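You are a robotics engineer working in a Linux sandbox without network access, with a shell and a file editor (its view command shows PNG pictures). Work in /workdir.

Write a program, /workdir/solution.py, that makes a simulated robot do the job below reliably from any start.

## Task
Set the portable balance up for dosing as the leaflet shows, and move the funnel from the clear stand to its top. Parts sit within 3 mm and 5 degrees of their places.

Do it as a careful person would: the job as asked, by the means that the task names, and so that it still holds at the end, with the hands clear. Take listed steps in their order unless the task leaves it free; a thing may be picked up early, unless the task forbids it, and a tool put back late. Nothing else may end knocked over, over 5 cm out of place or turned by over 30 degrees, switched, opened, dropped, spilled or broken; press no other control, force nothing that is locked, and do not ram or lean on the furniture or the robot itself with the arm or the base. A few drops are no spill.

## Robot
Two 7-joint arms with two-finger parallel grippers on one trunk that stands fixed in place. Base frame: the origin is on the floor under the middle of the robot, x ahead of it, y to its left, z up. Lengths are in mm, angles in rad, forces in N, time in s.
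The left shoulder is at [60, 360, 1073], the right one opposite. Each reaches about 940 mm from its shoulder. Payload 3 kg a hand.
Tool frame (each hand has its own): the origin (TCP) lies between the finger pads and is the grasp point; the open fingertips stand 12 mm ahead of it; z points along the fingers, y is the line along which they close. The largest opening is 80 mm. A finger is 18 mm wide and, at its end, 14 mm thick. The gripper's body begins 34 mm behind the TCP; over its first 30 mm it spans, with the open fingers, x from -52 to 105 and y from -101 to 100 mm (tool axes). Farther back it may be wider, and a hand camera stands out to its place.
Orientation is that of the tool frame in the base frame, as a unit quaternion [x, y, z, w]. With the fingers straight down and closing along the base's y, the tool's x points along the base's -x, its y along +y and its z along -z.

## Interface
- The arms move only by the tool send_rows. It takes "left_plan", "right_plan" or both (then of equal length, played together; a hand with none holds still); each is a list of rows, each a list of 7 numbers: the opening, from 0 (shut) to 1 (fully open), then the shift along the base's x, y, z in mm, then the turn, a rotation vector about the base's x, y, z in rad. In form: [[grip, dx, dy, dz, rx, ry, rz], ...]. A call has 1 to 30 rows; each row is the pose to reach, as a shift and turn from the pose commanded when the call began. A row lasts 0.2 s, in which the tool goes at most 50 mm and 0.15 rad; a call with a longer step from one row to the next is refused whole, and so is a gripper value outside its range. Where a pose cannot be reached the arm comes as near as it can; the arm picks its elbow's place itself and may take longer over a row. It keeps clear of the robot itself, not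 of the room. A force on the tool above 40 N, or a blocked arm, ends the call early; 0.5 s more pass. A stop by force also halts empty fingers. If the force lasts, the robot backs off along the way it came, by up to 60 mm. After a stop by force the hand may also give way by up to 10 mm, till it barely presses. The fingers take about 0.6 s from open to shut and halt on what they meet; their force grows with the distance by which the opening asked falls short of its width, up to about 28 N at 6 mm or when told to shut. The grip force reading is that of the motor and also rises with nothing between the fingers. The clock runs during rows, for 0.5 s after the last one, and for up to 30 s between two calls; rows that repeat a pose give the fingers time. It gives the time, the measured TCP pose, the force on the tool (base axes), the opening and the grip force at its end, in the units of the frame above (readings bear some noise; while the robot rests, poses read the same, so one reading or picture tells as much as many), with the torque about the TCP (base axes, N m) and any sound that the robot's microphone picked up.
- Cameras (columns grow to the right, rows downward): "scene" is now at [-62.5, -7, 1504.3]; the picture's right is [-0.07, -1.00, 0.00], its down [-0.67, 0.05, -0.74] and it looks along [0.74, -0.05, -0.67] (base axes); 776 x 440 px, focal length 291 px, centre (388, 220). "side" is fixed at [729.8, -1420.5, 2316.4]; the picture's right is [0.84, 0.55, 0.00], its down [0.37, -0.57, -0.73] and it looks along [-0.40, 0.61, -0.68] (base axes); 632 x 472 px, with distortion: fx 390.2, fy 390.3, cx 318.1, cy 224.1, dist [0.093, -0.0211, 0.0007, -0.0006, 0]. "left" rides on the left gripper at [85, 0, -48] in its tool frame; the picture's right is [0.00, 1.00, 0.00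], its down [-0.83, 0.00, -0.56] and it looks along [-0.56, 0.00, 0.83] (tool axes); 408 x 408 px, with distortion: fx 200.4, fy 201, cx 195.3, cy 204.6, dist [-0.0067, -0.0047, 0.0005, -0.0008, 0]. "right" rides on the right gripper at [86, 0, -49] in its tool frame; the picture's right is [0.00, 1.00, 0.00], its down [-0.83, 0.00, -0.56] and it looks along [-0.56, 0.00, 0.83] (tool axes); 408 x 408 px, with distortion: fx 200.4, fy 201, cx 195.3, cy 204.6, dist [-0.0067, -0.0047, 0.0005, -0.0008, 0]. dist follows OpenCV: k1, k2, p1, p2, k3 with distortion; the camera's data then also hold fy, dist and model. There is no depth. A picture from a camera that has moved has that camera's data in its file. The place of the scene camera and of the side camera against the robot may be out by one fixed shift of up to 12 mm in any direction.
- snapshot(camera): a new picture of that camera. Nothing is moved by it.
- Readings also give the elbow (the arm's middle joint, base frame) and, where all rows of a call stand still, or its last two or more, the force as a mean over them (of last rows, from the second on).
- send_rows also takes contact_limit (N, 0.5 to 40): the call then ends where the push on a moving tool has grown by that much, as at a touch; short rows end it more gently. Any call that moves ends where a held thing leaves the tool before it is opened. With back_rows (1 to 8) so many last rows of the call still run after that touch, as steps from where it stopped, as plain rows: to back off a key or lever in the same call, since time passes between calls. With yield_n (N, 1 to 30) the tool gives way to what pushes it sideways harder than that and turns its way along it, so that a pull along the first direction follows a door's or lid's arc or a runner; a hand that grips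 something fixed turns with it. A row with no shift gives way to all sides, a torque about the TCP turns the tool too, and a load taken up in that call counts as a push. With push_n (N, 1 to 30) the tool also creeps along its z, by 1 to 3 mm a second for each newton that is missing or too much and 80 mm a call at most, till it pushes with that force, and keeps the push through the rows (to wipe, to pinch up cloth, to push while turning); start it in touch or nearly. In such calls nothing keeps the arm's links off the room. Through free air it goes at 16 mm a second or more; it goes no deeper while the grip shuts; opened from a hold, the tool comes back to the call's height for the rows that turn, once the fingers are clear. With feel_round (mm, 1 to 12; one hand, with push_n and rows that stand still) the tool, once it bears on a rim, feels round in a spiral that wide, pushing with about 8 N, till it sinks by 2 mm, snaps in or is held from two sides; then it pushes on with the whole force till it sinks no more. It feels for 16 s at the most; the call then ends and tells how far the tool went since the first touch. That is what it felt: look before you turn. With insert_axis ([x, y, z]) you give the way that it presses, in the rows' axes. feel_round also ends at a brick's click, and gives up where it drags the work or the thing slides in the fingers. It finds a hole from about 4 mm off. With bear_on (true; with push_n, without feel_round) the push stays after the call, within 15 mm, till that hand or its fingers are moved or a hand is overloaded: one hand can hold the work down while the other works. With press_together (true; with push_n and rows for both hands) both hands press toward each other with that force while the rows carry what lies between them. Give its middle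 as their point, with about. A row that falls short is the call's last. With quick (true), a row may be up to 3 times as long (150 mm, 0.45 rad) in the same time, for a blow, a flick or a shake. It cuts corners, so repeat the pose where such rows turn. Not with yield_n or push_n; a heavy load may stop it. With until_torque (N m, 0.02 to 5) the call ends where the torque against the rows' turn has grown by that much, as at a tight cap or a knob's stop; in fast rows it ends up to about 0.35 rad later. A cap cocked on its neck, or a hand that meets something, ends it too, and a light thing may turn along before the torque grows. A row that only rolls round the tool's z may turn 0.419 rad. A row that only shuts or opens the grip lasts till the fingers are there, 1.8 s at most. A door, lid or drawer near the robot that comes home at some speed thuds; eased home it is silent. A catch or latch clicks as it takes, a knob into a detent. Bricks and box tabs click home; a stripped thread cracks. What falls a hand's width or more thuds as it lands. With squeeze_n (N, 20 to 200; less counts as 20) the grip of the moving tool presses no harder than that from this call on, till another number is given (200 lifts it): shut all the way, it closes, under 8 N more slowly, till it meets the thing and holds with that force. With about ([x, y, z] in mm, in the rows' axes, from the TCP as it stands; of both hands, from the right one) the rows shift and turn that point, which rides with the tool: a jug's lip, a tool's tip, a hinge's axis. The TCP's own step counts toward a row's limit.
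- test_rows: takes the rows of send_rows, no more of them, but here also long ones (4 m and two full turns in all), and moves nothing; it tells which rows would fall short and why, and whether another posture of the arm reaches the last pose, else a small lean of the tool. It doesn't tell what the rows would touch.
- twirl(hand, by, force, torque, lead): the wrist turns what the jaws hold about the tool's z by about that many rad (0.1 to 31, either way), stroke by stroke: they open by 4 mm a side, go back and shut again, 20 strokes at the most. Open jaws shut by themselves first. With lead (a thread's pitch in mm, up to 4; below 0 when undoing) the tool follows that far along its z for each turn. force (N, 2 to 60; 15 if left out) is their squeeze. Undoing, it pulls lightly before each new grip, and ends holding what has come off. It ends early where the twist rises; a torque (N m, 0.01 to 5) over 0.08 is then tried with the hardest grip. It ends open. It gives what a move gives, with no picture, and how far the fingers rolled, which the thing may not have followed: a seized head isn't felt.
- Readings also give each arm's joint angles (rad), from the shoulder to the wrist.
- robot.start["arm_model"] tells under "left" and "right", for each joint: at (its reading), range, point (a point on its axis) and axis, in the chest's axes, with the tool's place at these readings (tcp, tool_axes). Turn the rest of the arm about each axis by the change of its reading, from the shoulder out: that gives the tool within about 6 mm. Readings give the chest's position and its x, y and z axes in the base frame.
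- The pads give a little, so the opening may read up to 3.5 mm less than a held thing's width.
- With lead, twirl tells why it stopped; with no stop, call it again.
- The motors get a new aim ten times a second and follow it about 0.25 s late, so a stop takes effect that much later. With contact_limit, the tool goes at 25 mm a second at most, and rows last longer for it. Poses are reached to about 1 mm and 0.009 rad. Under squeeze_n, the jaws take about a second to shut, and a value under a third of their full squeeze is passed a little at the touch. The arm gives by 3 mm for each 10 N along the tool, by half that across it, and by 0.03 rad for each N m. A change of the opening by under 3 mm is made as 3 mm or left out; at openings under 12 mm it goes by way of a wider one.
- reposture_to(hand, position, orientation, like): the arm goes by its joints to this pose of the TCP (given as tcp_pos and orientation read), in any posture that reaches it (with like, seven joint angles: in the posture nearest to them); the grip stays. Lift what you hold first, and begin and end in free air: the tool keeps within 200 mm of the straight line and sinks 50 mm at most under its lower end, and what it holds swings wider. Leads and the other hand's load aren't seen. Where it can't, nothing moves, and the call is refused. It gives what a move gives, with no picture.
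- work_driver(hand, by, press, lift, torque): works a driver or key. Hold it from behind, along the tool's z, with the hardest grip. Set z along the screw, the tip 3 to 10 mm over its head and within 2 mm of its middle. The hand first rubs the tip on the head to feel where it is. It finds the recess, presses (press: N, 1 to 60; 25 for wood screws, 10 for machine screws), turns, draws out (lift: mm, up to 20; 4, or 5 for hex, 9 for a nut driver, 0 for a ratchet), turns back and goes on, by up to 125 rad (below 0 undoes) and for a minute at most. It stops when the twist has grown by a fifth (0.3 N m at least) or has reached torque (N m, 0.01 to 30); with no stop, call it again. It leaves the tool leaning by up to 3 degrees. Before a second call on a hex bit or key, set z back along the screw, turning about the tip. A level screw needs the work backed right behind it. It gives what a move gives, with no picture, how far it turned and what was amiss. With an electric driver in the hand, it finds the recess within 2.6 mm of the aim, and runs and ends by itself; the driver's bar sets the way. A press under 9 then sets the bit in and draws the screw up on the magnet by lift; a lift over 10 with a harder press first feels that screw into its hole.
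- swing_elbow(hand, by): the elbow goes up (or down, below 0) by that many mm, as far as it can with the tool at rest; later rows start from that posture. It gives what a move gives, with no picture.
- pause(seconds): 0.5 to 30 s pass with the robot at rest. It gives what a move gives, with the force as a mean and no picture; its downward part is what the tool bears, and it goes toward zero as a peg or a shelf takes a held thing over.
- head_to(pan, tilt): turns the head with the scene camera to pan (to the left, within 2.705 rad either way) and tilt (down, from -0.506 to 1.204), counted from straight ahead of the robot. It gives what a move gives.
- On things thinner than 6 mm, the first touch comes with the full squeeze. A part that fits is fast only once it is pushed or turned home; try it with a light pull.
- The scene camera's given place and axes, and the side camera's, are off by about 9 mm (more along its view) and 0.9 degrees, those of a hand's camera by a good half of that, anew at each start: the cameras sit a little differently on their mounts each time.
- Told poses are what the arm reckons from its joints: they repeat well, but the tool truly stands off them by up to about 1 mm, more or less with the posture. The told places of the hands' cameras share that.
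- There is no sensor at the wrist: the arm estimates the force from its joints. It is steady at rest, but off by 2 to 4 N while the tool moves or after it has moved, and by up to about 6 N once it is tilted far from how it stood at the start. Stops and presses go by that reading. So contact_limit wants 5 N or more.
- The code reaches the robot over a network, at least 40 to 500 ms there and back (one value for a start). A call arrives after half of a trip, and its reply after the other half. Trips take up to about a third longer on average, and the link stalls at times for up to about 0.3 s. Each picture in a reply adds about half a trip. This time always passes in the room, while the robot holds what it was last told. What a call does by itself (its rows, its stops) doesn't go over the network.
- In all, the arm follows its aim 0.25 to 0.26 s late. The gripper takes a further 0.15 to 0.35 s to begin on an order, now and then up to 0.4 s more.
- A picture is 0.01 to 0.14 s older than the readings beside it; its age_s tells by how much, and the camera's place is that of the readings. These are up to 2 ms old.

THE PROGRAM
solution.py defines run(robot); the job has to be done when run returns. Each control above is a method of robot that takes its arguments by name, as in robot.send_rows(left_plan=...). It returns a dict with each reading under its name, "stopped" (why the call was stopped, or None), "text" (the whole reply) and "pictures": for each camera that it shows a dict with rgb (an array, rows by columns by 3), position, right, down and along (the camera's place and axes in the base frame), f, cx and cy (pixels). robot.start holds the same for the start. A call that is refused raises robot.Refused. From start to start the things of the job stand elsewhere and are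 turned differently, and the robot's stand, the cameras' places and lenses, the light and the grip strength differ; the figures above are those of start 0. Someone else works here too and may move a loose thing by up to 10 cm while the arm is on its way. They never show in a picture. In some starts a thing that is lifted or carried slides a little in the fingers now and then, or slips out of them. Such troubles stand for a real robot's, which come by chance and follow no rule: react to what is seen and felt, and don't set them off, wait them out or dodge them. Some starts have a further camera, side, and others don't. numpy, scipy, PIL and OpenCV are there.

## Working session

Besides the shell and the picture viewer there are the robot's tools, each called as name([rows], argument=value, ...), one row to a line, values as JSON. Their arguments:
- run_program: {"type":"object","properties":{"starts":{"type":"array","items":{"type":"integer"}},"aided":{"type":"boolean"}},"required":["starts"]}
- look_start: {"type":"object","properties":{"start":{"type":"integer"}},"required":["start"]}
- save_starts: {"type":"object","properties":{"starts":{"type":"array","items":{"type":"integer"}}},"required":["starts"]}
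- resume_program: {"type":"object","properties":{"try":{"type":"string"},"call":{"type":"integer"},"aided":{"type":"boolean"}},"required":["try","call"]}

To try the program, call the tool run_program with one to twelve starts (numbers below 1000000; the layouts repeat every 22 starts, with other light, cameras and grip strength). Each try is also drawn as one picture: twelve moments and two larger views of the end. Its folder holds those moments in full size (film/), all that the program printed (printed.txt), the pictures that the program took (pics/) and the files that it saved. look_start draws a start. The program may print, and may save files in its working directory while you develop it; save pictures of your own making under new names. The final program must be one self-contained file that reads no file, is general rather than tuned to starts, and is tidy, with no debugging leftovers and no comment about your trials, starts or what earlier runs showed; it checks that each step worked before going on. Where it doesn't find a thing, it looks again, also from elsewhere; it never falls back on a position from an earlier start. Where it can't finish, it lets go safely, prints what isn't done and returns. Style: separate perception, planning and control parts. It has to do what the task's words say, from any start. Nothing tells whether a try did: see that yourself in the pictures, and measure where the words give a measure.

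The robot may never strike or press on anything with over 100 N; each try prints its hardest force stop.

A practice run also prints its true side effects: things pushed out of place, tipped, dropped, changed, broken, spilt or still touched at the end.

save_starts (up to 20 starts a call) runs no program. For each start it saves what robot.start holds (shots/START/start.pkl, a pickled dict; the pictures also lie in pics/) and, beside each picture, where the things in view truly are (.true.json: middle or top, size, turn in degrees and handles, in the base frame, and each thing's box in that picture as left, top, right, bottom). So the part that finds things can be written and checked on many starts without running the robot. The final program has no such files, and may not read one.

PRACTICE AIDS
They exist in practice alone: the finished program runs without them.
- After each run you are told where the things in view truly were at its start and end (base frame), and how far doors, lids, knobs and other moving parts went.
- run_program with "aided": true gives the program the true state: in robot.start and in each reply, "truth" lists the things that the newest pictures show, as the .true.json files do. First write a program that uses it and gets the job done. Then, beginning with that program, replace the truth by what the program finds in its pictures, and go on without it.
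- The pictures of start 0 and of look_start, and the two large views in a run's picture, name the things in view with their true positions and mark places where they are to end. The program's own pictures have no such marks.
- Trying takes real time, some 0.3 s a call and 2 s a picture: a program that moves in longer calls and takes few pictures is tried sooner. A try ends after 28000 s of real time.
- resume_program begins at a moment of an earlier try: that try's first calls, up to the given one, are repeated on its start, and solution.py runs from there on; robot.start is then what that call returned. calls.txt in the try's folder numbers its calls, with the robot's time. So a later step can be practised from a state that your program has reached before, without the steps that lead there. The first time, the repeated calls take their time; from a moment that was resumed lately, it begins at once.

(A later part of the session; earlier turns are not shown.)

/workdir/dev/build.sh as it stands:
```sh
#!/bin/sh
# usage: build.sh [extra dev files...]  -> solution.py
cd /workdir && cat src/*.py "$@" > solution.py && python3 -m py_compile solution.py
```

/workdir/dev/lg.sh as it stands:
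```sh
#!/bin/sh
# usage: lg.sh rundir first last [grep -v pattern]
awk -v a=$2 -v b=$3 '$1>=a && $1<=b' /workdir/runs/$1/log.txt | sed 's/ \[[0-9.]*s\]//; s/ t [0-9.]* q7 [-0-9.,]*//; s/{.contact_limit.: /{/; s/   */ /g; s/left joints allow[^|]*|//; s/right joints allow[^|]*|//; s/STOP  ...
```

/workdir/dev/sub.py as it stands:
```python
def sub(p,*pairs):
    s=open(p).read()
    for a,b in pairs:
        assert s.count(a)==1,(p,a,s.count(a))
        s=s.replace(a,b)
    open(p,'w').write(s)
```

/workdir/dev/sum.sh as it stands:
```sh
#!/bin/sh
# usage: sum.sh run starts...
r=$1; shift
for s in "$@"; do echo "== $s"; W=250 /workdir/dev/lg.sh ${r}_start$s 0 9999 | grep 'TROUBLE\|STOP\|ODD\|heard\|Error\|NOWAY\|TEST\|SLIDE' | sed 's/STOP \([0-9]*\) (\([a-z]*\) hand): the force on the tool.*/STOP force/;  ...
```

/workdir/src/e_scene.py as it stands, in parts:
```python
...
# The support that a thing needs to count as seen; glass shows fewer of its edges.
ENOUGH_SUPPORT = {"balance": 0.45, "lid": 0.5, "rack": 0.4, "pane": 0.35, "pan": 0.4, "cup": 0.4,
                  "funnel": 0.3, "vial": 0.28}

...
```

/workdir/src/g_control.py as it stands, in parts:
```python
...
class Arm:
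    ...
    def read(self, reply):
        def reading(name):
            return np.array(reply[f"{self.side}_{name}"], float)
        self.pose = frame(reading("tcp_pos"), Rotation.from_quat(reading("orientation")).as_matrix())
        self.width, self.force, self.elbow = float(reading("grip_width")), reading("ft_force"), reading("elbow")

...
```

```bash
cd /workdir && cat dev/sub.py && python3 - <<'E'
exec(open('dev/sub.py').read())
sub('src/e_scene.py',('''ENOUGH_SUPPORT = {"balance": 0.45, "lid": 0.5, "rack": 0.4, "pane": 0.35, "pan": 0.4, "cup": 0.4,
                  "funnel": 0.3, "vial": 0.28}''','''ENOUGH_SUPPORT = {"balance": 0.35, "lid": 0.35, "rack": 0.3, "pane": 0.25, "pan": 0.27, "cup": 0.3,
                  "funnel": 0.2, "vial": 0.25}'''))
E
dev/build.sh dev/trace.py
```

```text
def sub(p,*pairs):
    s=open(p).read()
    for a,b in pairs:
        assert s.count(a)==1,(p,a,s.count(a))
        s=s.replace(a,b)
    open(p,'w').write(s)
```

run_program(starts=[6,8,9,0,10,11], aided=true)

```text
start 6: the program ran to its end; ended at 623 s after 449 calls; force stops 0; side effects: none; picture: runs/024_start6/film.png
truly, at the start (base frame, mm): black vial pan middle [667.0, -184.0, 738.0], turned -92.0 degrees; dosing vial middle [810.0, -372.0, 753.0], turned -79.0 degrees; glass pane middle [668.0, 310.0, 782.0], turned 22.0 degrees; glass pane middle [683.0, 273.0, 782.0], turned 22.0 degrees; glass pane middle [698.0, 236.0, 782.0], turned 22.0 degrees; glass pane middle [713.0, 199.0, 782.0], turned 22.0 degrees; shield lid middle [899.0, 240.0, 740.0], turned -81.0 degrees; black funnel cup middle [901.0, -205.0, 810.0], turned -128.0 degrees; powder funnel middle [858.0, -260.0, 795.0], turned -128.0 degrees; pane rack middle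 [691.0, 254.0, 739.0], turned -68.0 degrees; portable balance middle [780.0, -50.0, 798.0], turned -90.0 degrees; clear stand middle [879.0, -233.0, 767.0], turned -128.0 degrees
truly, at the end (base frame, mm): black vial pan middle [782.0, -25.0, 787.0], turned -96.0 degrees; dosing vial middle [782.0, -25.0, 816.0], turned -86.0 degrees; glass pane middle [836.0, -11.0, 820.0], turned -74.0 degrees; glass pane middle [798.0, -81.0, 820.0], turned 16.0 degrees; glass pane middle [727.0, -42.0, 820.0], turned -74.0 degrees; glass pane middle [767.0, 29.0, 820.0], turned 16.0 degrees; shield lid middle [782.0, -26.0, 880.0], turned -74.0 degrees; black funnel cup middle [783.0, -26.0, 896.0], turned -149.0 degrees; powder funnel middle [783.0, -26.0, 894.0], turned -126.0 degrees; pane rack middle [690.0, 257.0, 739.0], turned -67.0 degrees

start 8: the program ran to its end; ended at 691 s after 442 calls; force stops 0; side effects: none; picture: runs/024_start8/film.png
truly, at the start (base frame, mm): black vial pan middle [848.0, -216.0, 738.0], turned -114.0 degrees; dosing vial middle [622.0, -266.0, 753.0], turned -67.0 degrees; glass pane middle [642.0, 247.0, 782.0], turned 32.0 degrees; glass pane middle [663.0, 213.0, 782.0], turned 32.0 degrees; glass pane middle [684.0, 179.0, 782.0], turned 32.0 degrees; glass pane middle [706.0, 145.0, 782.0], turned 32.0 degrees; shield lid middle [926.0, 174.0, 740.0], turned -100.0 degrees; black funnel cup middle [811.0, -316.0, 810.0], turned -99.0 degrees; powder funnel middle [801.0, -385.0, 795.0], turned -99.0 degrees; pane rack middle [674.0, 196.0, 739.0], turned -58.0 degrees; portable balance middle [780.0, -50.0, 798.0], turned -90.0 degrees
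truly, at the end (base frame, mm): black vial pan middle [771.0, -35.0, 787.0], turned 144.0 degrees; dosing vial middle [771.0, -35.0, 816.0], turned -60.0 degrees; glass pane middle [757.0, 20.0, 820.0], turned 15.0 degrees; glass pane middle [716.0, -49.0, 820.0], turned -75.0 degrees; glass pane middle [827.0, -21.0, 820.0], turned -75.0 degrees; glass pane middle [786.0, -90.0, 820.0], turned 15.0 degrees; shield lid middle [772.0, -36.0, 880.0], turned -75.0 degrees; black funnel cup middle [772.0, -35.0, 896.0], turned -137.0 degrees; powder funnel middle [772.0, -35.0, 894.0], turned -99.0 degrees; pane rack middle [671.0, 201.0, 739.0], turned -57.0 degrees; clear stand middle [806.0, -351.0, 767.0], turned -99.0 degrees

start 9: the program ran to its end; ended at 643 s after 423 calls; force stops 0; side effects: none; picture: runs/024_start9/film.png
truly, at the start (base frame, mm): black vial pan middle [632.0, -221.0, 738.0], turned -64.0 degrees; dosing vial middle [825.0, -381.0, 753.0], turned -70.0 degrees; glass pane middle [676.0, 224.0, 782.0], turned -6.0 degrees; glass pane middle [672.0, 184.0, 782.0], turned -6.0 degrees; glass pane middle [668.0, 144.0, 782.0], turned -6.0 degrees; glass pane middle [664.0, 105.0, 782.0], turned -6.0 degrees; shield lid middle [897.0, 212.0, 740.0], turned -86.0 degrees; black funnel cup middle [809.0, -237.0, 810.0], turned -89.0 degrees; powder funnel middle [810.0, -307.0, 795.0], turned -89.0 degrees; clear stand middle [809.0, -273.0, 767.0], turned -89.0 degrees; pane rack middle [670.0, 164.0, 739.0], turned -96.0 degrees; portable balance middle [780.0, -50.0, 798.0], turned -90.0 degrees
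truly, at the end (base frame, mm): black vial pan middle [771.0, -35.0, 787.0], turned -51.0 degrees; dosing vial middle [771.0, -35.0, 816.0], turned -139.0 degrees; glass pane middle [758.0, 19.0, 820.0], turned 13.0 degrees; glass pane middle [716.0, -50.0, 820.0], turned -77.0 degrees; glass pane middle [783.0, -91.0, 820.0], turned 13.0 degrees; glass pane middle [827.0, -22.0, 820.0], turned -77.0 degrees; shield lid middle [771.0, -36.0, 880.0], turned -76.0 degrees; black funnel cup middle [771.0, -35.0, 896.0], turned -53.0 degrees; powder funnel middle [771.0, -35.0, 894.0], turned -91.0 degrees; pane rack middle [670.0, 164.0, 739.0], turned -96.0 degrees; clear stand middle [809.0, -272.0, 767.0], turned -89.0 degrees

start 0: the program ran to its end; ended at 560 s after 369 calls; force stops 0; side effects: none; picture: runs/024_start0/film.png
truly, at the start (base frame, mm): black vial pan middle [618.0, -160.0, 738.0], turned -79.0 degrees; dosing vial middle [679.0, -326.0, 753.0], turned -109.0 degrees; glass pane middle [722.0, 281.0, 782.0], turned -3.0 degrees; glass pane middle [720.0, 241.0, 782.0], turned -3.0 degrees; glass pane middle [718.0, 201.0, 782.0], turned -3.0 degrees; glass pane middle [716.0, 161.0, 782.0], turned -3.0 degrees; shield lid middle [864.0, 125.0, 740.0], turned -85.0 degrees; black funnel cup middle [843.0, -267.0, 810.0], turned -74.0 degrees; powder funnel middle [862.0, -334.0, 795.0], turned -74.0 degrees; pane rack middle [719.0, 221.0, 739.0], turned -93.0 degrees; clear stand middle [853.0, -301.0, 767.0], turned -74.0 degrees; portable balance middle [780.0, -50.0, 798.0], turned -90.0 degrees
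truly, at the end (base frame, mm): black vial pan middle [768.0, -48.0, 787.0], turned -64.0 degrees; dosing vial middle [768.0, -48.0, 816.0], turned -100.0 degrees; glass pane middle [754.0, 7.0, 820.0], turned 15.0 degrees; glass pane middle [713.0, -63.0, 820.0], turned -75.0 degrees; glass pane middle [784.0, -103.0, 820.0], turned 15.0 degrees; glass pane middle [824.0, -34.0, 820.0], turned -76.0 degrees; shield lid middle [769.0, -48.0, 880.0], turned -76.0 degrees; black funnel cup middle [769.0, -48.0, 896.0], turned -53.0 degrees; powder funnel middle [769.0, -48.0, 894.0], turned -76.0 degrees; pane rack middle [719.0, 222.0, 739.0], turned -93.0 degrees; clear stand middle [853.0, -300.0, 767.0], turned -74.0 degrees

start 10: the program ran to its end; ended at 516 s after 362 calls; force stops 0; side effects: none; picture: runs/024_start10/film.png
truly, at the start (base frame, mm): black vial pan middle [636.0, -226.0, 738.0], turned -53.0 degrees; dosing vial middle [742.0, -205.0, 753.0], turned -100.0 degrees; glass pane middle [666.0, 251.0, 782.0], turned 9.0 degrees; glass pane middle [672.0, 211.0, 782.0], turned 9.0 degrees; glass pane middle [678.0, 172.0, 782.0], turned 9.0 degrees; glass pane middle [685.0, 132.0, 782.0], turned 9.0 degrees; shield lid middle [885.0, 179.0, 740.0], turned -84.0 degrees; black funnel cup middle [868.0, -253.0, 810.0], turned -97.0 degrees; powder funnel middle [860.0, -323.0, 795.0], turned -97.0 degrees; pane rack middle [675.0, 191.0, 739.0], turned -81.0 degrees; portable balance middle [780.0, -50.0, 798.0], turned -90.0 degrees; clear stand middle [864.0, -289.0, 767.0], turned -97.0 degrees
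truly, at the end (base frame, mm): black vial pan middle [778.0, -25.0, 787.0], turned -37.0 degrees; dosing vial middle [778.0, -25.0, 816.0], turned -115.0 degrees; glass pane middle [833.0, -9.0, 820.0], turned -74.0 degrees; glass pane middle [793.0, -79.0, 820.0], turned 16.0 degrees; glass pane middle [723.0, -41.0, 820.0], turned -75.0 degrees; glass pane middle [763.0, 30.0, 820.0], turned 16.0 degrees; shield lid middle [778.0, -25.0, 880.0], turned -74.0 degrees; black funnel cup middle [778.0, -25.0, 896.0], turned -140.0 degrees; powder funnel middle [778.0, -25.0, 894.0], turned -95.0 degrees; pane rack middle [675.0, 191.0, 739.0], turned -81.0 degrees

start 11: the program ran to its end; ended at 661 s after 418 calls; force stops 0; side effects: none; picture: runs/024_start11/film.png
truly, at the start (base frame, mm): black vial pan middle [713.0, -202.0, 738.0], turned -65.0 degrees; dosing vial middle [713.0, -341.0, 753.0], turned -100.0 degrees; glass pane middle [699.0, 241.0, 782.0], turned 2.0 degrees; glass pane middle [700.0, 201.0, 782.0], turned 2.0 degrees; glass pane middle [702.0, 161.0, 782.0], turned 2.0 degrees; glass pane middle [704.0, 121.0, 782.0], turned 2.0 degrees; shield lid middle [930.0, 207.0, 740.0], turned -85.0 degrees; black funnel cup middle [904.0, -285.0, 810.0], turned -126.0 degrees; powder funnel middle [863.0, -342.0, 795.0], turned -126.0 degrees; pane rack middle [701.0, 181.0, 739.0], turned -88.0 degrees; portable balance middle [780.0, -50.0, 798.0], turned -90.0 degrees
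truly, at the end (base frame, mm): black vial pan middle [771.0, -34.0, 787.0], turned -65.0 degrees; dosing vial middle [771.0, -35.0, 816.0], turned -93.0 degrees; glass pane middle [827.0, -21.0, 820.0], turned -76.0 degrees; glass pane middle [785.0, -90.0, 820.0], turned 14.0 degrees; glass pane middle [717.0, -49.0, 820.0], turned -76.0 degrees; glass pane middle [757.0, 21.0, 820.0], turned -166.0 degrees; shield lid middle [771.0, -35.0, 880.0], turned -76.0 degrees; black funnel cup middle [771.0, -35.0, 896.0], turned -149.0 degrees; powder funnel middle [771.0, -35.0, 894.0], turned -126.0 degrees; pane rack middle [701.0, 181.0, 739.0], turned -87.0 degrees
```

```bash
cd /workdir; dev/sum.sh 024 6 8 9 0 10 11; grep -h 'is_seen.*False\|PRINT' runs/024*/log.txt | cut -c1-170 | head -20; grep -h measure_seated runs/024*/log.txt | cut -c1-120 | sed 's/measure_seated the //' | awk '{print}' | head -60
```

```text
== 6
78 rows r 10 [ 0. 0. 143.] g0 -> [ 667.3 -182.3 901.3] f [ 1.5 -0.1 0.5] w 0.0 STOP 8 (right hand): the held thing left the tool; 
78 TEXT  heard: thud
78 TROUBLE the pan slipped out of the fingers
144 measure_held vial True off seat [-4.1 0.5 38.9 0.2 0.1 -0. ] SLIDE [-4.9 -1.3 2.5]
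172 TROUBLE the pane is not where it was
180 TROUBLE the pane is not where it was
189 TROUBLE the pane is not where it was
379 try_travel NOWAY right [ 774.1 -226.5 955.9] [88.2 45.8 -0. ] -> [ 901. -204.3 912. ] [15. 30. 0.]
== 8
151 try_travel NOWAY left [642.3 111.7 969.3] [-48. 26. -0.2] -> [672.7 172.8 911.9] [32.3 35. -0. ]
389 TROUBLE the funnel is not where it was
405 TROUBLE the funnel is not where it was
== 9
126 try_travel NOWAY left [791. 164.2 886.9] [-96.2 45.5 -0.2] -> [648.9 105.7 915.3] [-6. 35. 0.]
339 try_travel NOWAY right [ 762.6 -238.7 960. ] [87.9 45.6 -0.2] -> [ 807.1 -237. 913.1] [-37.5 5. 0. ]
384 TROUBLE the funnel is not where it was
== 0
130 try_travel NOWAY left [639.1 97.5 969.4] [-47.9 25.8 -0. ] -> [702.4 163. 912.1] [-2.9 35. -0. ]
== 10
218 measure_held pane True off seat [ -0.3 0.6 114.1 0. -0.2 0.1] SLIDE [ 0.1 0.4 -10.3]
== 11
294 rows l 10 [ 0. 0. -11.2] g0 {7.0} -> [763.6 -34.8 900.7] f [-0.2 2.8 -1.8] w 48.2 STOP force
303 rows l 10 [ 0. 0. -11.] g0 {7.0} -> [763.7 -34.9 901.2] f [ 1.2 2.4 -4.4] w 48.2 STOP force
316 rows l 10 [ 0. 0. -11.7] g0 {7.0} -> [766. -35.4 901.8] f [ 0.2 2.9 -2.6] w 48.2 STOP force
326 rows l 10 [ 0. 0. -11.6] g0 {7.0} -> [765. -36.5 902. ] f [ 0.4 3.6 -1. ] w 48.2 STOP force
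336 rows l 10 [ 0. 0. -11.3] g0 {7.0} -> [763.5 -34.3 900.1] f [ 2.2 0.8 -4.1] w 48.2 STOP force
78 PRINT Trying again, as the pan slipped out of the fingers.
172 is_seen rack False (690.3 252.7 725.1 y-159.6 l0.0) 0.29 TRUE [691.0, 254.0, 739.0] err [-0.7 -1.3  0.1] yaw -68.0 tilt 0 [0.0s]
172 PRINT Trying again, as the pane is not where it was.
180 is_seen pane False (652.9 346.7 733.1 y22.5 l0.3) 0.00 TRUE [668.0, 310.0, 782.0] err [-15.2  36.9   0.1] yaw 22.0 tilt 0 [0.0s]
180 PRINT Trying again, as the pane is not where it was.
189 is_seen rack False (660.5 329.0 725.1 y22.2 l0.0) 0.28 TRUE [691.0, 254.0, 739.0] err [-30.5  75.    0.1] yaw -68.0 tilt 0 [0.0s]
189 PRINT Trying again, as the pane is not where it was.
389 is_seen funnel False (802.3 -384.5 748.9 y-0.0 l0.0) 0.20 TRUE [801.0, -385.0, 795.0] err [ 1.3  0.5 -0.1] yaw -99.0 tilt 0 [0.0s]
389 PRINT Trying again, as the funnel is not where it was.
405 is_seen funnel False (802.2 -384.9 748.9 y-0.0 l0.0) 0.19 TRUE [801.0, -385.0, 795.0] err [ 1.2  0.1 -0.1] yaw -99.0 tilt 0 [0.0s]
405 PRINT Trying again, as the funnel is not where it was.
384 is_seen funnel False (806.8 -305.5 752.3 y-0.0 l0.0) 0.20 TRUE [810.0, -307.0, 795.0] err [-3.2  1.5  3.3] yaw -89.0 tilt 0 [0.0s]
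384 PRINT Trying again, as the funnel is not where it was.
94 pan on the spindle [0.4 0.3] [ 0.2 -0.2  0.1  0.1  0.3  0. ] [0.2s]
129 vial in the pan [1.  1.5] [ 0.   0.5 -0.1 -0.4 -1.4  0. ] [0.2s]
166 back pane in its slots [0.5 0.5] [ 0.4  0.6 -0.1  0.2 -0.4 -0.3] [0.2s]
200 right pane in its slots [1.1 0.5] [ 0.4  0.5 -1.   0.1 -0.4  0.2] [0.1s]
240 front pane in its slots [0.2 0.8] [ 0.5  0.6 -0.1  0.6 -0.4 -0.2] [0.1s]
273 left pane in its slots [0.1 0.3] [-0.1 -0.2  0.  -0.3 -0.   0. ] [0.1s]
305 lid on the posts [0.3 0.6] [-0.2 -0.1  0.2  0.1 -0.2 -0.5] [0.2s]
335 cup in the lid's collar [0.5 0.4] [-0.4  0.  -0.4  0.4  0.2  0. ] [0.2s]
365 funnel in the cup [1.8 0.7] [ 1.2  1.6  1.1  0.4 -0.5 -0. ] [0.2s]
98 pan on the spindle [0.3 0.2] [-0.1  0.2 -0.2  0.2  0.1 -0. ] [0.1s]
130 vial in the pan [0.8 1.1] [-1.2 -0.7  0.2 -0.4  1.  -0. ] [0.2s]
165 back pane in its slots [0.5 0.4] [ 0.4 -0.2 -0.4 -0.3 -0.2 -0.1] [0.1s]
197 right pane in its slots [0.8 1. ] [-0.2  1.4 -0.3  0.8  0.5 -0.1] [0.2s]
231 front pane in its slots [1.  1.1] [-0.2  1.7 -0.5  0.9  0.1 -0.6] [0.2s]
262 left pane in its slots [0.2 0.6] [-0.5  0.5 -0.1  0.4  0.5 -0.1] [0.1s]
297 lid on the posts [0.2 0.3] [ 0.1  0.1 -0.1 -0.   0.1  0.3] [0.1s]
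326 cup in the lid's collar [0.8 0.6] [-0.3 -0.1 -0.6  0.6  0.1 -0. ] [0.1s]
358 funnel in the cup [2.2 0.1] [ 0.   0.1  2.2 -0.1  0.  -0. ] [0.1s]
100 pan on the spindle [0.3 0.1] [ 0.1 -0.2 -0.3  0.1  0.1  0. ] [0.1s]
130 vial in the pan [3.8 5.5] [-6.5  0.4 -0.1 -0.   5.5 -0. ] [0.2s]
162 back pane in its slots [0.6 0.5] [ 0.9 -0.4 -0.3 -0.2 -0.5  0. ] [0.2s]
204 right pane in its slots [0.8 0.5] [-0.1  1.  -0.5  0.4  0.1  0.2] [0.2s]
234 front pane in its slots [1.1 0.7] [ 0.3  1.5 -0.3  0.5 -0.4 -0.1] [0.1s]
268 left pane in its slots [1.1 1.3] [-1.2  0.1 -1.1  0.2  1.3 -0. ] [0.1s]
350 lid on the posts [2.4 0.3] [ 1.2  2.  -0.2  0.1  0.2  0.2] [0.1s]
383 cup in the lid's collar [0.9 0.1] [-0.3  0.9 -0.4  0.1  0.1 -0. ] [0.2s]
414 funnel in the cup [1.8 1. ] [ 2.3  1.3  0.   0.3 -1.   0. ] [0.2s]
122 pan on the spindle [0.3 0.3] [ 0.2  0.3  0.   0.3 -0.1  0. ] [0.1s]
160 vial in the pan [1.  1.3] [ 0.7  0.1  0.9 -0.7 -1.1  0. ] [0.2s]
236 back pane in its slots [0.1 0.5] [ 0.4  0.3 -0.1  0.4 -0.4 -0.1] [0.1s]
275 right pane in its slots [0.7 0.4] [ 0.6 -0.3 -0.5  0.2 -0.4 -0.1] [0.1s]
312 front pane in its slots [0.7 0.3] [ 0.3  0.8 -0.3  0.2 -0.2 -0. ] [0.1s]
340 left pane in its slots [0.4 0.2] [-0.  -0.4 -0.1 -0.1  0.2 -0. ] [0.2s]
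379 lid on the posts [0.6 0.2] [-0.1  0.4  0.4  0.1 -0.1  0.1] [0.2s]
414 cup in the lid's collar [0.8 0.1] [-0.4  0.1 -0.7 -0.1  0.  -0. ] [0.2s]
445 funnel in the cup [1.9 0.4] [ 0.9  0.7  1.7  0.2 -0.3 -0. ] [0.1s]
116 pan on the spindle [0.4 0.2] [ 0.3  0.2  0.1 -0.1  0.2  0. ] [0.2s]
150 vial in the pan [1.1 0.3] [-0.7  0.1 -0.7  0.1 -0.3  0. ] [0.2s]
199 back pane in its slots [0.3 0.6] [ 0.4  0.6 -0.2  0.4 -0.4  0.1] [0.2s]
243 right pane in its slots [0.3 0.2] [ 0.2 -0.  -0.2  0.   0.1  0.2] [0.1s]
280 front pane in its slots [0.6 0.6] [ 0.2  1.  -0.3  0.5 -0.2 -0.2] [0.1s]
317 left pane in its slots [0.2 0.3] [-0.  -0.3  0.1 -0.1  0.1  0.2] [0.2s]
347 lid on the posts [1.  0.1] [ 0.5 -0.8  0.1  0.   0.1  0. ] [0.2s]
379 cup in the lid's collar [0.6 0.1] [-0.3  0.4 -0.3 -0.   0.1 -0. ] [0.1s]
438 funnel in the cup [1.3 0.2] [ 1.3  0.2  0.6 -0.1 -0.2 -0. ] [0.2s]
91 pan on the spindle [0.6 0.5] [ 0.5  0.1 -0.5  0.2 -0.5  0. ] [0.2s]
125 vial in the pan [0.7 0.6] [ 0.1  0.3  0.4 -0.6  0.3  0. ] [0.2s]
162 back pane in its slots [1.1 1.2] [ 0.   2.  -0.1  1.1 -0.1 -0.4] [0.2s]
212 right pane in its slots [1.8 1.5] [ 0.1  2.9 -0.6  1.5  0.  -0. ] [0.1s]
256 front pane in its slots [1.6 1.4] [ 0.2  2.6 -0.5  1.3 -0.3 -0. ] [0.2s]
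295 left pane in its slots [0.8 1.7] [ 1.3  0.5 -0.8  0.5 -1.6 -0.1] [0.1s]
339 lid on the posts [0.6 0.1] [ 0.1 -0.5 -0.3 -0.1 -0.  -0.1] [0.2s]
374 cup in the lid's collar [0.8 0.4] [-0.2  0.9 -0.4  0.4  0.  -0. ] [0.2s]
419 funnel in the cup [1.9 0.7] [ 0.9  1.6  1.2  0.2 -0.6 -0. ] [0.2s]
```

run_program(starts=[12,13,14,15,16,17,18,19], aided=true)

```text
start 12: the program ran to its end; ended at 595 s after 400 calls; force stops 0; side effects: none; picture: runs/025_start12/film.png
truly, at the start (base frame, mm): black vial pan middle [710.0, -261.0, 738.0], turned -117.0 degrees; dosing vial middle [730.0, -357.0, 753.0], turned -127.0 degrees; glass pane middle [668.0, 215.0, 782.0], turned 34.0 degrees; glass pane middle [690.0, 181.0, 782.0], turned 34.0 degrees; glass pane middle [713.0, 148.0, 782.0], turned 34.0 degrees; glass pane middle [735.0, 115.0, 782.0], turned 34.0 degrees; shield lid middle [885.0, 212.0, 740.0], turned -73.0 degrees; black funnel cup middle [841.0, -247.0, 810.0], turned -99.0 degrees; powder funnel middle [830.0, -316.0, 795.0], turned -99.0 degrees; pane rack middle [701.0, 165.0, 739.0], turned -56.0 degrees; clear stand middle [835.0, -282.0, 767.0], turned -99.0 degrees
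truly, at the end (base frame, mm): black vial pan middle [780.0, -25.0, 787.0], turned -92.0 degrees; dosing vial middle [781.0, -25.0, 816.0], turned -110.0 degrees; glass pane middle [835.0, -8.0, 820.0], turned -73.0 degrees; glass pane middle [797.0, -79.0, 820.0], turned 17.0 degrees; glass pane middle [726.0, -41.0, 820.0], turned -73.0 degrees; glass pane middle [764.0, 30.0, 820.0], turned 17.0 degrees; shield lid middle [781.0, -24.0, 880.0], turned -74.0 degrees; black funnel cup middle [781.0, -24.0, 896.0], turned -135.0 degrees; powder funnel middle [781.0, -24.0, 894.0], turned -97.0 degrees; pane rack middle [699.0, 168.0, 739.0], turned -56.0 degrees; clear stand middle [836.0, -284.0, 767.0], turned -99.0 degrees

start 13: the program ran to its end; ended at 561 s after 353 calls; force stops 0; side effects: none; picture: runs/025_start13/film.png
truly, at the start (base frame, mm): black vial pan middle [614.0, -212.0, 738.0], turned -86.0 degrees; dosing vial middle [752.0, -325.0, 753.0], turned -95.0 degrees; glass pane middle [679.0, 280.0, 782.0], turned 4.0 degrees; glass pane middle [682.0, 240.0, 782.0], turned 4.0 degrees; glass pane middle [685.0, 200.0, 782.0], turned 4.0 degrees; glass pane middle [688.0, 161.0, 782.0], turned 4.0 degrees; shield lid middle [869.0, 219.0, 740.0], turned -73.0 degrees; black funnel cup middle [875.0, -281.0, 810.0], turned -108.0 degrees; powder funnel middle [853.0, -348.0, 795.0], turned -108.0 degrees; pane rack middle [684.0, 220.0, 739.0], turned -86.0 degrees; portable balance middle [780.0, -50.0, 798.0], turned -90.0 degrees; clear stand middle [864.0, -316.0, 767.0], turned -108.0 degrees
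truly, at the end (base frame, mm): black vial pan middle [771.0, -36.0, 787.0], turned -73.0 degrees; dosing vial middle [771.0, -36.0, 816.0], turned -82.0 degrees; glass pane middle [826.0, -23.0, 820.0], turned -76.0 degrees; glass pane middle [784.0, -91.0, 820.0], turned 14.0 degrees; glass pane middle [716.0, -50.0, 820.0], turned -77.0 degrees; glass pane middle [758.0, 19.0, 820.0], turned 14.0 degrees; shield lid middle [770.0, -37.0, 880.0], turned -76.0 degrees; black funnel cup middle [771.0, -37.0, 896.0], turned -139.0 degrees; powder funnel middle [771.0, -37.0, 894.0], turned -108.0 degrees; pane rack middle [684.0, 220.0, 739.0], turned -86.0 degrees

start 14: the program ran to its end; ended at 719 s after 464 calls; force stops 0; side effects: none; picture: runs/025_start14/film.png
truly, at the start (base frame, mm): black vial pan middle [638.0, -193.0, 738.0], turned -80.0 degrees; dosing vial middle [728.0, -256.0, 753.0], turned -78.0 degrees; glass pane middle [713.0, 247.0, 782.0], turned -27.0 degrees; glass pane middle [695.0, 212.0, 782.0], turned -27.0 degrees; glass pane middle [677.0, 176.0, 782.0], turned -27.0 degrees; glass pane middle [659.0, 140.0, 782.0], turned -27.0 degrees; shield lid middle [905.0, 189.0, 740.0], turned -114.0 degrees; black funnel cup middle [822.0, -272.0, 810.0], turned -97.0 degrees; powder funnel middle [813.0, -341.0, 795.0], turned -97.0 degrees; pane rack middle [686.0, 194.0, 739.0], turned -117.0 degrees; clear stand middle [817.0, -307.0, 767.0], turned -97.0 degrees; portable balance middle [780.0, -50.0, 798.0], turned -90.0 degrees
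truly, at the end (base frame, mm): black vial pan middle [770.0, -36.0, 787.0], turned -66.0 degrees; dosing vial middle [770.0, -35.0, 816.0], turned -64.0 degrees; glass pane middle [715.0, -50.0, 820.0], turned -76.0 degrees; glass pane middle [756.0, 19.0, 820.0], turned 14.0 degrees; glass pane middle [826.0, -23.0, 820.0], turned -77.0 degrees; glass pane middle [784.0, -91.0, 820.0], turned 14.0 degrees; shield lid middle [771.0, -35.0, 880.0], turned -76.0 degrees; black funnel cup middle [771.0, -35.0, 896.0], turned -136.0 degrees; powder funnel middle [771.0, -35.0, 894.0], turned -99.0 degrees; pane rack middle [686.0, 193.0, 739.0], turned -117.0 degrees; clear stand middle [817.0, -305.0, 767.0], turned -97.0 degrees

start 15: the program ran to its end; ended at 564 s after 357 calls; force stops 0; side effects: none; picture: runs/025_start15/film.png
truly, at the start (base frame, mm): black vial pan middle [633.0, -206.0, 738.0], turned -72.0 degrees; dosing vial middle [687.0, -352.0, 753.0], turned -88.0 degrees; glass pane middle [625.0, 227.0, 782.0], turned 34.0 degrees; glass pane middle [647.0, 193.0, 782.0], turned 34.0 degrees; glass pane middle [669.0, 160.0, 782.0], turned 34.0 degrees; glass pane middle [691.0, 127.0, 782.0], turned 34.0 degrees; shield lid middle [903.0, 233.0, 740.0], turned -95.0 degrees; black funnel cup middle [873.0, -220.0, 810.0], turned -130.0 degrees; powder funnel middle [828.0, -273.0, 795.0], turned -130.0 degrees; pane rack middle [658.0, 177.0, 739.0], turned -56.0 degrees
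truly, at the end (base frame, mm): black vial pan middle [773.0, -37.0, 787.0], turned -58.0 degrees; dosing vial middle [773.0, -36.0, 816.0], turned -82.0 degrees; glass pane middle [759.0, 19.0, 820.0], turned 14.0 degrees; glass pane middle [717.0, -50.0, 820.0], turned -76.0 degrees; glass pane middle [828.0, -23.0, 820.0], turned -76.0 degrees; glass pane middle [787.0, -92.0, 820.0], turned -166.0 degrees; shield lid middle [773.0, -36.0, 880.0], turned -77.0 degrees; black funnel cup middle [773.0, -36.0, 896.0], turned -140.0 degrees; powder funnel middle [773.0, -36.0, 894.0], turned -132.0 degrees; pane rack middle [657.0, 178.0, 739.0], turned -56.0 degrees; clear stand middle [850.0, -246.0, 767.0], turned -130.0 degrees

start 16: the program ran to its end; ended at 580 s after 382 calls; force stops 0; side effects: none; picture: runs/025_start16/film.png
truly, at the start (base frame, mm): black vial pan middle [629.0, -176.0, 738.0], turned -97.0 degrees; dosing vial middle [620.0, -261.0, 753.0], turned -90.0 degrees; glass pane middle [678.0, 197.0, 782.0], turned -24.0 degrees; glass pane middle [661.0, 160.0, 782.0], turned -24.0 degrees; glass pane middle [645.0, 124.0, 782.0], turned -24.0 degrees; glass pane middle [629.0, 87.0, 782.0], turned -24.0 degrees; shield lid middle [821.0, 170.0, 740.0], turned -94.0 degrees; black funnel cup middle [834.0, -261.0, 810.0], turned -69.0 degrees; powder funnel middle [858.0, -327.0, 795.0], turned -69.0 degrees; pane rack middle [653.0, 142.0, 739.0], turned -114.0 degrees; portable balance middle [780.0, -50.0, 798.0], turned -90.0 degrees; clear stand middle [846.0, -295.0, 767.0], turned -69.0 degrees
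truly, at the end (base frame, mm): black vial pan middle [780.0, -27.0, 787.0], turned -112.0 degrees; dosing vial middle [779.0, -27.0, 816.0], turned -74.0 degrees; glass pane middle [835.0, -12.0, 820.0], turned -75.0 degrees; glass pane middle [764.0, 28.0, 820.0], turned 15.0 degrees; glass pane middle [725.0, -42.0, 820.0], turned -75.0 degrees; glass pane middle [794.0, -81.0, 820.0], turned 15.0 degrees; shield lid middle [780.0, -27.0, 880.0], turned -74.0 degrees; black funnel cup middle [780.0, -27.0, 896.0], turned -55.0 degrees; powder funnel middle [780.0, -27.0, 894.0], turned -70.0 degrees; pane rack middle [653.0, 142.0, 739.0], turned -114.0 degrees; clear stand middle [846.0, -293.0, 767.0], turned -69.0 degrees

start 17: the program ran to its end; ended at 562 s after 396 calls; force stops 0; side effects: none; picture: runs/025_start17/film.png
truly, at the start (base frame, mm): black vial pan middle [712.0, -220.0, 738.0], turned -103.0 degrees; dosing vial middle [633.0, -251.0, 753.0], turned -116.0 degrees; glass pane middle [677.0, 191.0, 782.0], turned 7.0 degrees; glass pane middle [683.0, 152.0, 782.0], turned 7.0 degrees; glass pane middle [688.0, 112.0, 782.0], turned 7.0 degrees; glass pane middle [693.0, 72.0, 782.0], turned 7.0 degrees; shield lid middle [907.0, 208.0, 740.0], turned -104.0 degrees; black funnel cup middle [858.0, -241.0, 810.0], turned -100.0 degrees; powder funnel middle [846.0, -310.0, 795.0], turned -100.0 degrees; pane rack middle [685.0, 132.0, 739.0], turned -83.0 degrees; portable balance middle [780.0, -50.0, 798.0], turned -90.0 degrees; clear stand middle [852.0, -276.0, 767.0], turned -100.0 degrees
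truly, at the end (base frame, mm): black vial pan middle [772.0, -36.0, 787.0], turned -44.0 degrees; dosing vial middle [772.0, -36.0, 816.0], turned -102.0 degrees; glass pane middle [758.0, 19.0, 820.0], turned 14.0 degrees; glass pane middle [717.0, -50.0, 820.0], turned -76.0 degrees; glass pane middle [786.0, -91.0, 820.0], turned 14.0 degrees; glass pane middle [828.0, -22.0, 820.0], turned -76.0 degrees; shield lid middle [773.0, -36.0, 880.0], turned -76.0 degrees; black funnel cup middle [773.0, -36.0, 896.0], turned -140.0 degrees; powder funnel middle [773.0, -36.0, 894.0], turned -102.0 degrees; pane rack middle [685.0, 137.0, 739.0], turned -83.0 degrees; clear stand middle [852.0, -277.0, 767.0], turned -100.0 degrees

start 18: the program ran to its end; ended at 576 s after 325 calls; force stops 0; side effects: none; picture: runs/025_start18/film.png
truly, at the start (base frame, mm): black vial pan middle [712.0, -219.0, 738.0], turned -120.0 degrees; dosing vial middle [689.0, -374.0, 753.0], turned -126.0 degrees; glass pane middle [699.0, 234.0, 782.0], turned -23.0 degrees; glass pane middle [684.0, 197.0, 782.0], turned -23.0 degrees; glass pane middle [668.0, 160.0, 782.0], turned -23.0 degrees; glass pane middle [652.0, 124.0, 782.0], turned -23.0 degrees; shield lid middle [914.0, 205.0, 740.0], turned -119.0 degrees; black funnel cup middle [841.0, -254.0, 810.0], turned -110.0 degrees; powder funnel middle [817.0, -319.0, 795.0], turned -110.0 degrees; pane rack middle [676.0, 179.0, 739.0], turned -113.0 degrees; clear stand middle [829.0, -287.0, 767.0], turned -110.0 degrees
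truly, at the end (base frame, mm): black vial pan middle [770.0, -36.0, 787.0], turned -121.0 degrees; dosing vial middle [770.0, -36.0, 816.0], turned -121.0 degrees; glass pane middle [783.0, -92.0, 820.0], turned 14.0 degrees; glass pane middle [826.0, -23.0, 820.0], turned -76.0 degrees; glass pane middle [715.0, -50.0, 820.0], turned -76.0 degrees; glass pane middle [757.0, 19.0, 820.0], turned 13.0 degrees; shield lid middle [979.0, 256.0, 740.0], turned -120.0 degrees; black funnel cup middle [841.0, -254.0, 810.0], turned -110.0 degrees; powder funnel middle [817.0, -319.0, 795.0], turned -110.0 degrees; clear stand middle [829.0, -287.0, 767.0], turned -110.0 degrees; pane rack middle [675.0, 178.0, 739.0], turned -113.0 degrees; portable balance middle [741.0, -43.0, 798.0], turned -77.0 degrees; wash bottle middle [1150.0, 429.0, 830.0], turned -86.0 degrees; leaflet middle [1148.0, -42.0, 858.0], turned -90.0 degrees

start 19: the program ran to its end; ended at 719 s after 457 calls; force stops 0; side effects: none; picture: runs/025_start19/film.png
truly, at the start (base frame, mm): black vial pan middle [710.0, -194.0, 738.0], turned -67.0 degrees; dosing vial middle [617.0, -331.0, 753.0], turned -103.0 degrees; glass pane middle [694.0, 207.0, 782.0], turned 13.0 degrees; glass pane middle [704.0, 168.0, 782.0], turned 13.0 degrees; glass pane middle [713.0, 129.0, 782.0], turned 13.0 degrees; glass pane middle [722.0, 90.0, 782.0], turned 13.0 degrees; shield lid middle [888.0, 242.0, 740.0], turned -105.0 degrees; black funnel cup middle [856.0, -309.0, 810.0], turned -83.0 degrees; powder funnel middle [865.0, -379.0, 795.0], turned -83.0 degrees; pane rack middle [708.0, 148.0, 739.0], turned -77.0 degrees; clear stand middle [861.0, -345.0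, 767.0], turned -83.0 degrees; portable balance middle [780.0, -50.0, 798.0], turned -90.0 degrees
truly, at the end (base frame, mm): black vial pan middle [780.0, -27.0, 787.0], turned -65.0 degrees; dosing vial middle [780.0, -28.0, 816.0], turned -95.0 degrees; glass pane middle [795.0, -82.0, 820.0], turned 16.0 degrees; glass pane middle [835.0, -12.0, 820.0], turned -74.0 degrees; glass pane middle [764.0, 27.0, 820.0], turned -164.0 degrees; glass pane middle [725.0, -43.0, 820.0], turned 106.0 degrees; shield lid middle [780.0, -28.0, 880.0], turned -74.0 degrees; black funnel cup middle [781.0, -27.0, 896.0], turned -53.0 degrees; powder funnel middle [781.0, -27.0, 894.0], turned -82.0 degrees; pane rack middle [708.0, 148.0, 739.0], turned -77.0 degrees
```

```bash
cd /workdir; dev/sum.sh 025 12 13 14 15 16 17 18 19; grep  'is_seen.*False' runs/025*/log.txt | cut -c10-170 | head -20; tail -5 runs/025_start18/log.txt | cut -c1-200
```

```text
== 12
294 TROUBLE the lid is not where it was
304 TROUBLE the lid is not where it was
== 13
== 14
141 TROUBLE the pane is not in the hand as it should be
150 rows l 13 [ 0. 0. -30.] g0 {7.0} -> [697.9 254.6 850.8] f [-0.5 0. 2. ] w 2.8 STOP force
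181 measure_held pane True off seat [ -2.7 -0.2 118.9 -0.2 1.4 0.4] SLIDE [-0.9 1.9 -5.1]
187 TROUBLE the pane is not in the hand as it should be
321 rows l 9 [ 0. 0. 30.] g0 {12.0} -> [693.1 209.6 854. ] f [-0.7 0.4 -0.9] w 0.0 STOP 8 (left hand): the held thing left the too
321 TROUBLE the pane slipped out of the fingers
393 try_travel NOWAY right [ 793.3 -276.5 964.8] [96.1 45.4 -0.2] -> [ 820.2 -272. 912.2] [37.5 5. -0. ]
== 15
121 try_travel NOWAY left [642. 110.3 968.6] [-47.7 26. 0. ] -> [656.7 153. 912.2] [33.6 35. 0. ]
283 try_travel NOWAY right [ 793.1 -235.8 955.6] [96.1 45.5 -0.3] -> [ 872.7 -219.3 911.2] [ 7.5 15. 0. ]
== 16
== 17
124 try_travel NOWAY left [641.9 108.5 968.1] [-48.3 25.7 0.1] -> [679. 71.1 912.5] [ 7.3 35. -0. ]
328 try_travel NOWAY right [ 793.5 -235.7 956.1] [95.8 45.6 -0.1] -> [ 858.6 -240.9 911.4] [37.5 15. 0. ]
== 18
216 measure_held pane True off seat [ -3.6 -0.1 117.5 0.3 1.7 -0.4] SLIDE [-3.2 -0.8 -7.5]
245 rows l 9 [ 0. 0. 133.4] g0 -> [649.6 123.5 907.1] f [ 0.8 -0.5 0.6] w 0.0 STOP 4 (left hand): the held thing left the tool; th
245 TROUBLE the pane slipped out of the fingers
322 TROUBLE the lid is not where it was
325 TROUBLE the lid or its place is out of reach
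== 19
69 TROUBLE the pan is not where it was
144 try_travel NOWAY left [647.6 119.5 970. ] [-48.1 25.5 -0.1] -> [689.7 164.6 913.7] [12.9 35. 0. ]
287 TROUBLE the pane is not in the hand as it should be
295 rows l 13 [ 0. 0. -30.] g0 {7.0} -> [724.7 129.9 847.8] f [-2.5 0.1 1. ] w 2.8 STOP force
297 rows l 13 [ 0. 0. -30.] g0 {7.0} -> [726.4 129.3 847.8] f [-0.8 0.3 -1. ] w 2.8 STOP force
301 rows l 13 [ 0. 0. -30.] g0 {7.0} -> [723.7 129.4 847.7] f [-1.4 -0.3 0.1] w 2.8 STOP force
306 rows l 13 [ 0. 0. -30.] g0 {7.0} -> [724.8 130.9 847.5] f [-1.9 0.8 -0.9] w 2.8 STOP force
309 rows l 13 [ 0. 0. -30.] g0 {7.0} -> [725.6 127.8 847.6] f [ 0.2 1.4 -0.8] w 2.8 STOP force
312 rows l 13 [ 0. 0. -30.] g0 {7.0} -> [727.2 130.1 847.6] f [-2. 1.1 0.1] w 2.8 STOP force
start12/log.txt:304 is_seen lid False (847.6 279.0 724.6 y-66.7 l0.0) 0.33 TRUE [844.0, 276.0, 740.0] err [ 3.6  3.  -0.9] yaw -67.0 tilt 0 [0.0s]
start14/log.txt:141 is_seen pane False (822.5 -22.4 897.0 y-76.2 l0.2) 0.14 0.26 TRUE [824.0, -23.0, 944.0] err [-1.3  0.6  2. ] yaw -76.0 tilt 0 [0.0s]
start14/log.txt:187 is_seen pane False (824.4 -22.6 878.2 y-76.3 l0.7) 0.16 0.19 TRUE [825.0, -23.0, 927.0] err [-0.7  0.9  0.2] yaw -76.0 tilt 2 [0.0s]
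start18/log.txt:40 is_seen vial False (922.5 182.3 726.6 y0.0 l0.0) 0.23 TRUE [689.0, -374.0, 753.0] err [233.5 556.3   2.1] yaw -126.0 tilt 0 [0.1s]
start18/log.txt:322 is_seen lid False (910.3 207.3 726.6 y144.4 l0.0) 0.06 TRUE [979.0, 256.0, 740.0] err [-68.7 -48.7   1.1] yaw -120.0 tilt 0 [0.0s]
start19/log.txt:69 is_seen pan False (707.4 -192.8 726.7 y7.5 l0.0) 0.07 TRUE [630.0, -214.0, 738.0] err [77.4 21.2  1.7] yaw -67.0 tilt 0 [0.0s]
start19/log.txt:287 is_seen pane False (764.6 27.1 877.5 y-163.8 l0.0) 0.12 0.23 TRUE [765.0, 27.0, 926.0] err [-0.4  0.1  0.5] yaw -164.0 tilt 0 [0.0s]
324    rows l 9 [  0.    0.  132.4] g70  -> [910.6 205.  913.6] f [1.1 1.4 2.5] w 69.9 t 575.9 q7 -6,59,21,69,-34,16,-165
325 is_seen lid True (977.9 255.6 726.2 y59.8 l0.0) 0.93 TRUE [979.0, 256.0, 740.0] err [-1.1 -0.4  0.7] yaw -120.0 tilt 0 [0.0s]
325 seek lid True (977.9 255.6 726.2 y149.8 l0.0) [0.6s]
325 TROUBLE the lid or its place is out of reach
325 PRINT Stopped: the lid or its place is out of reach
```

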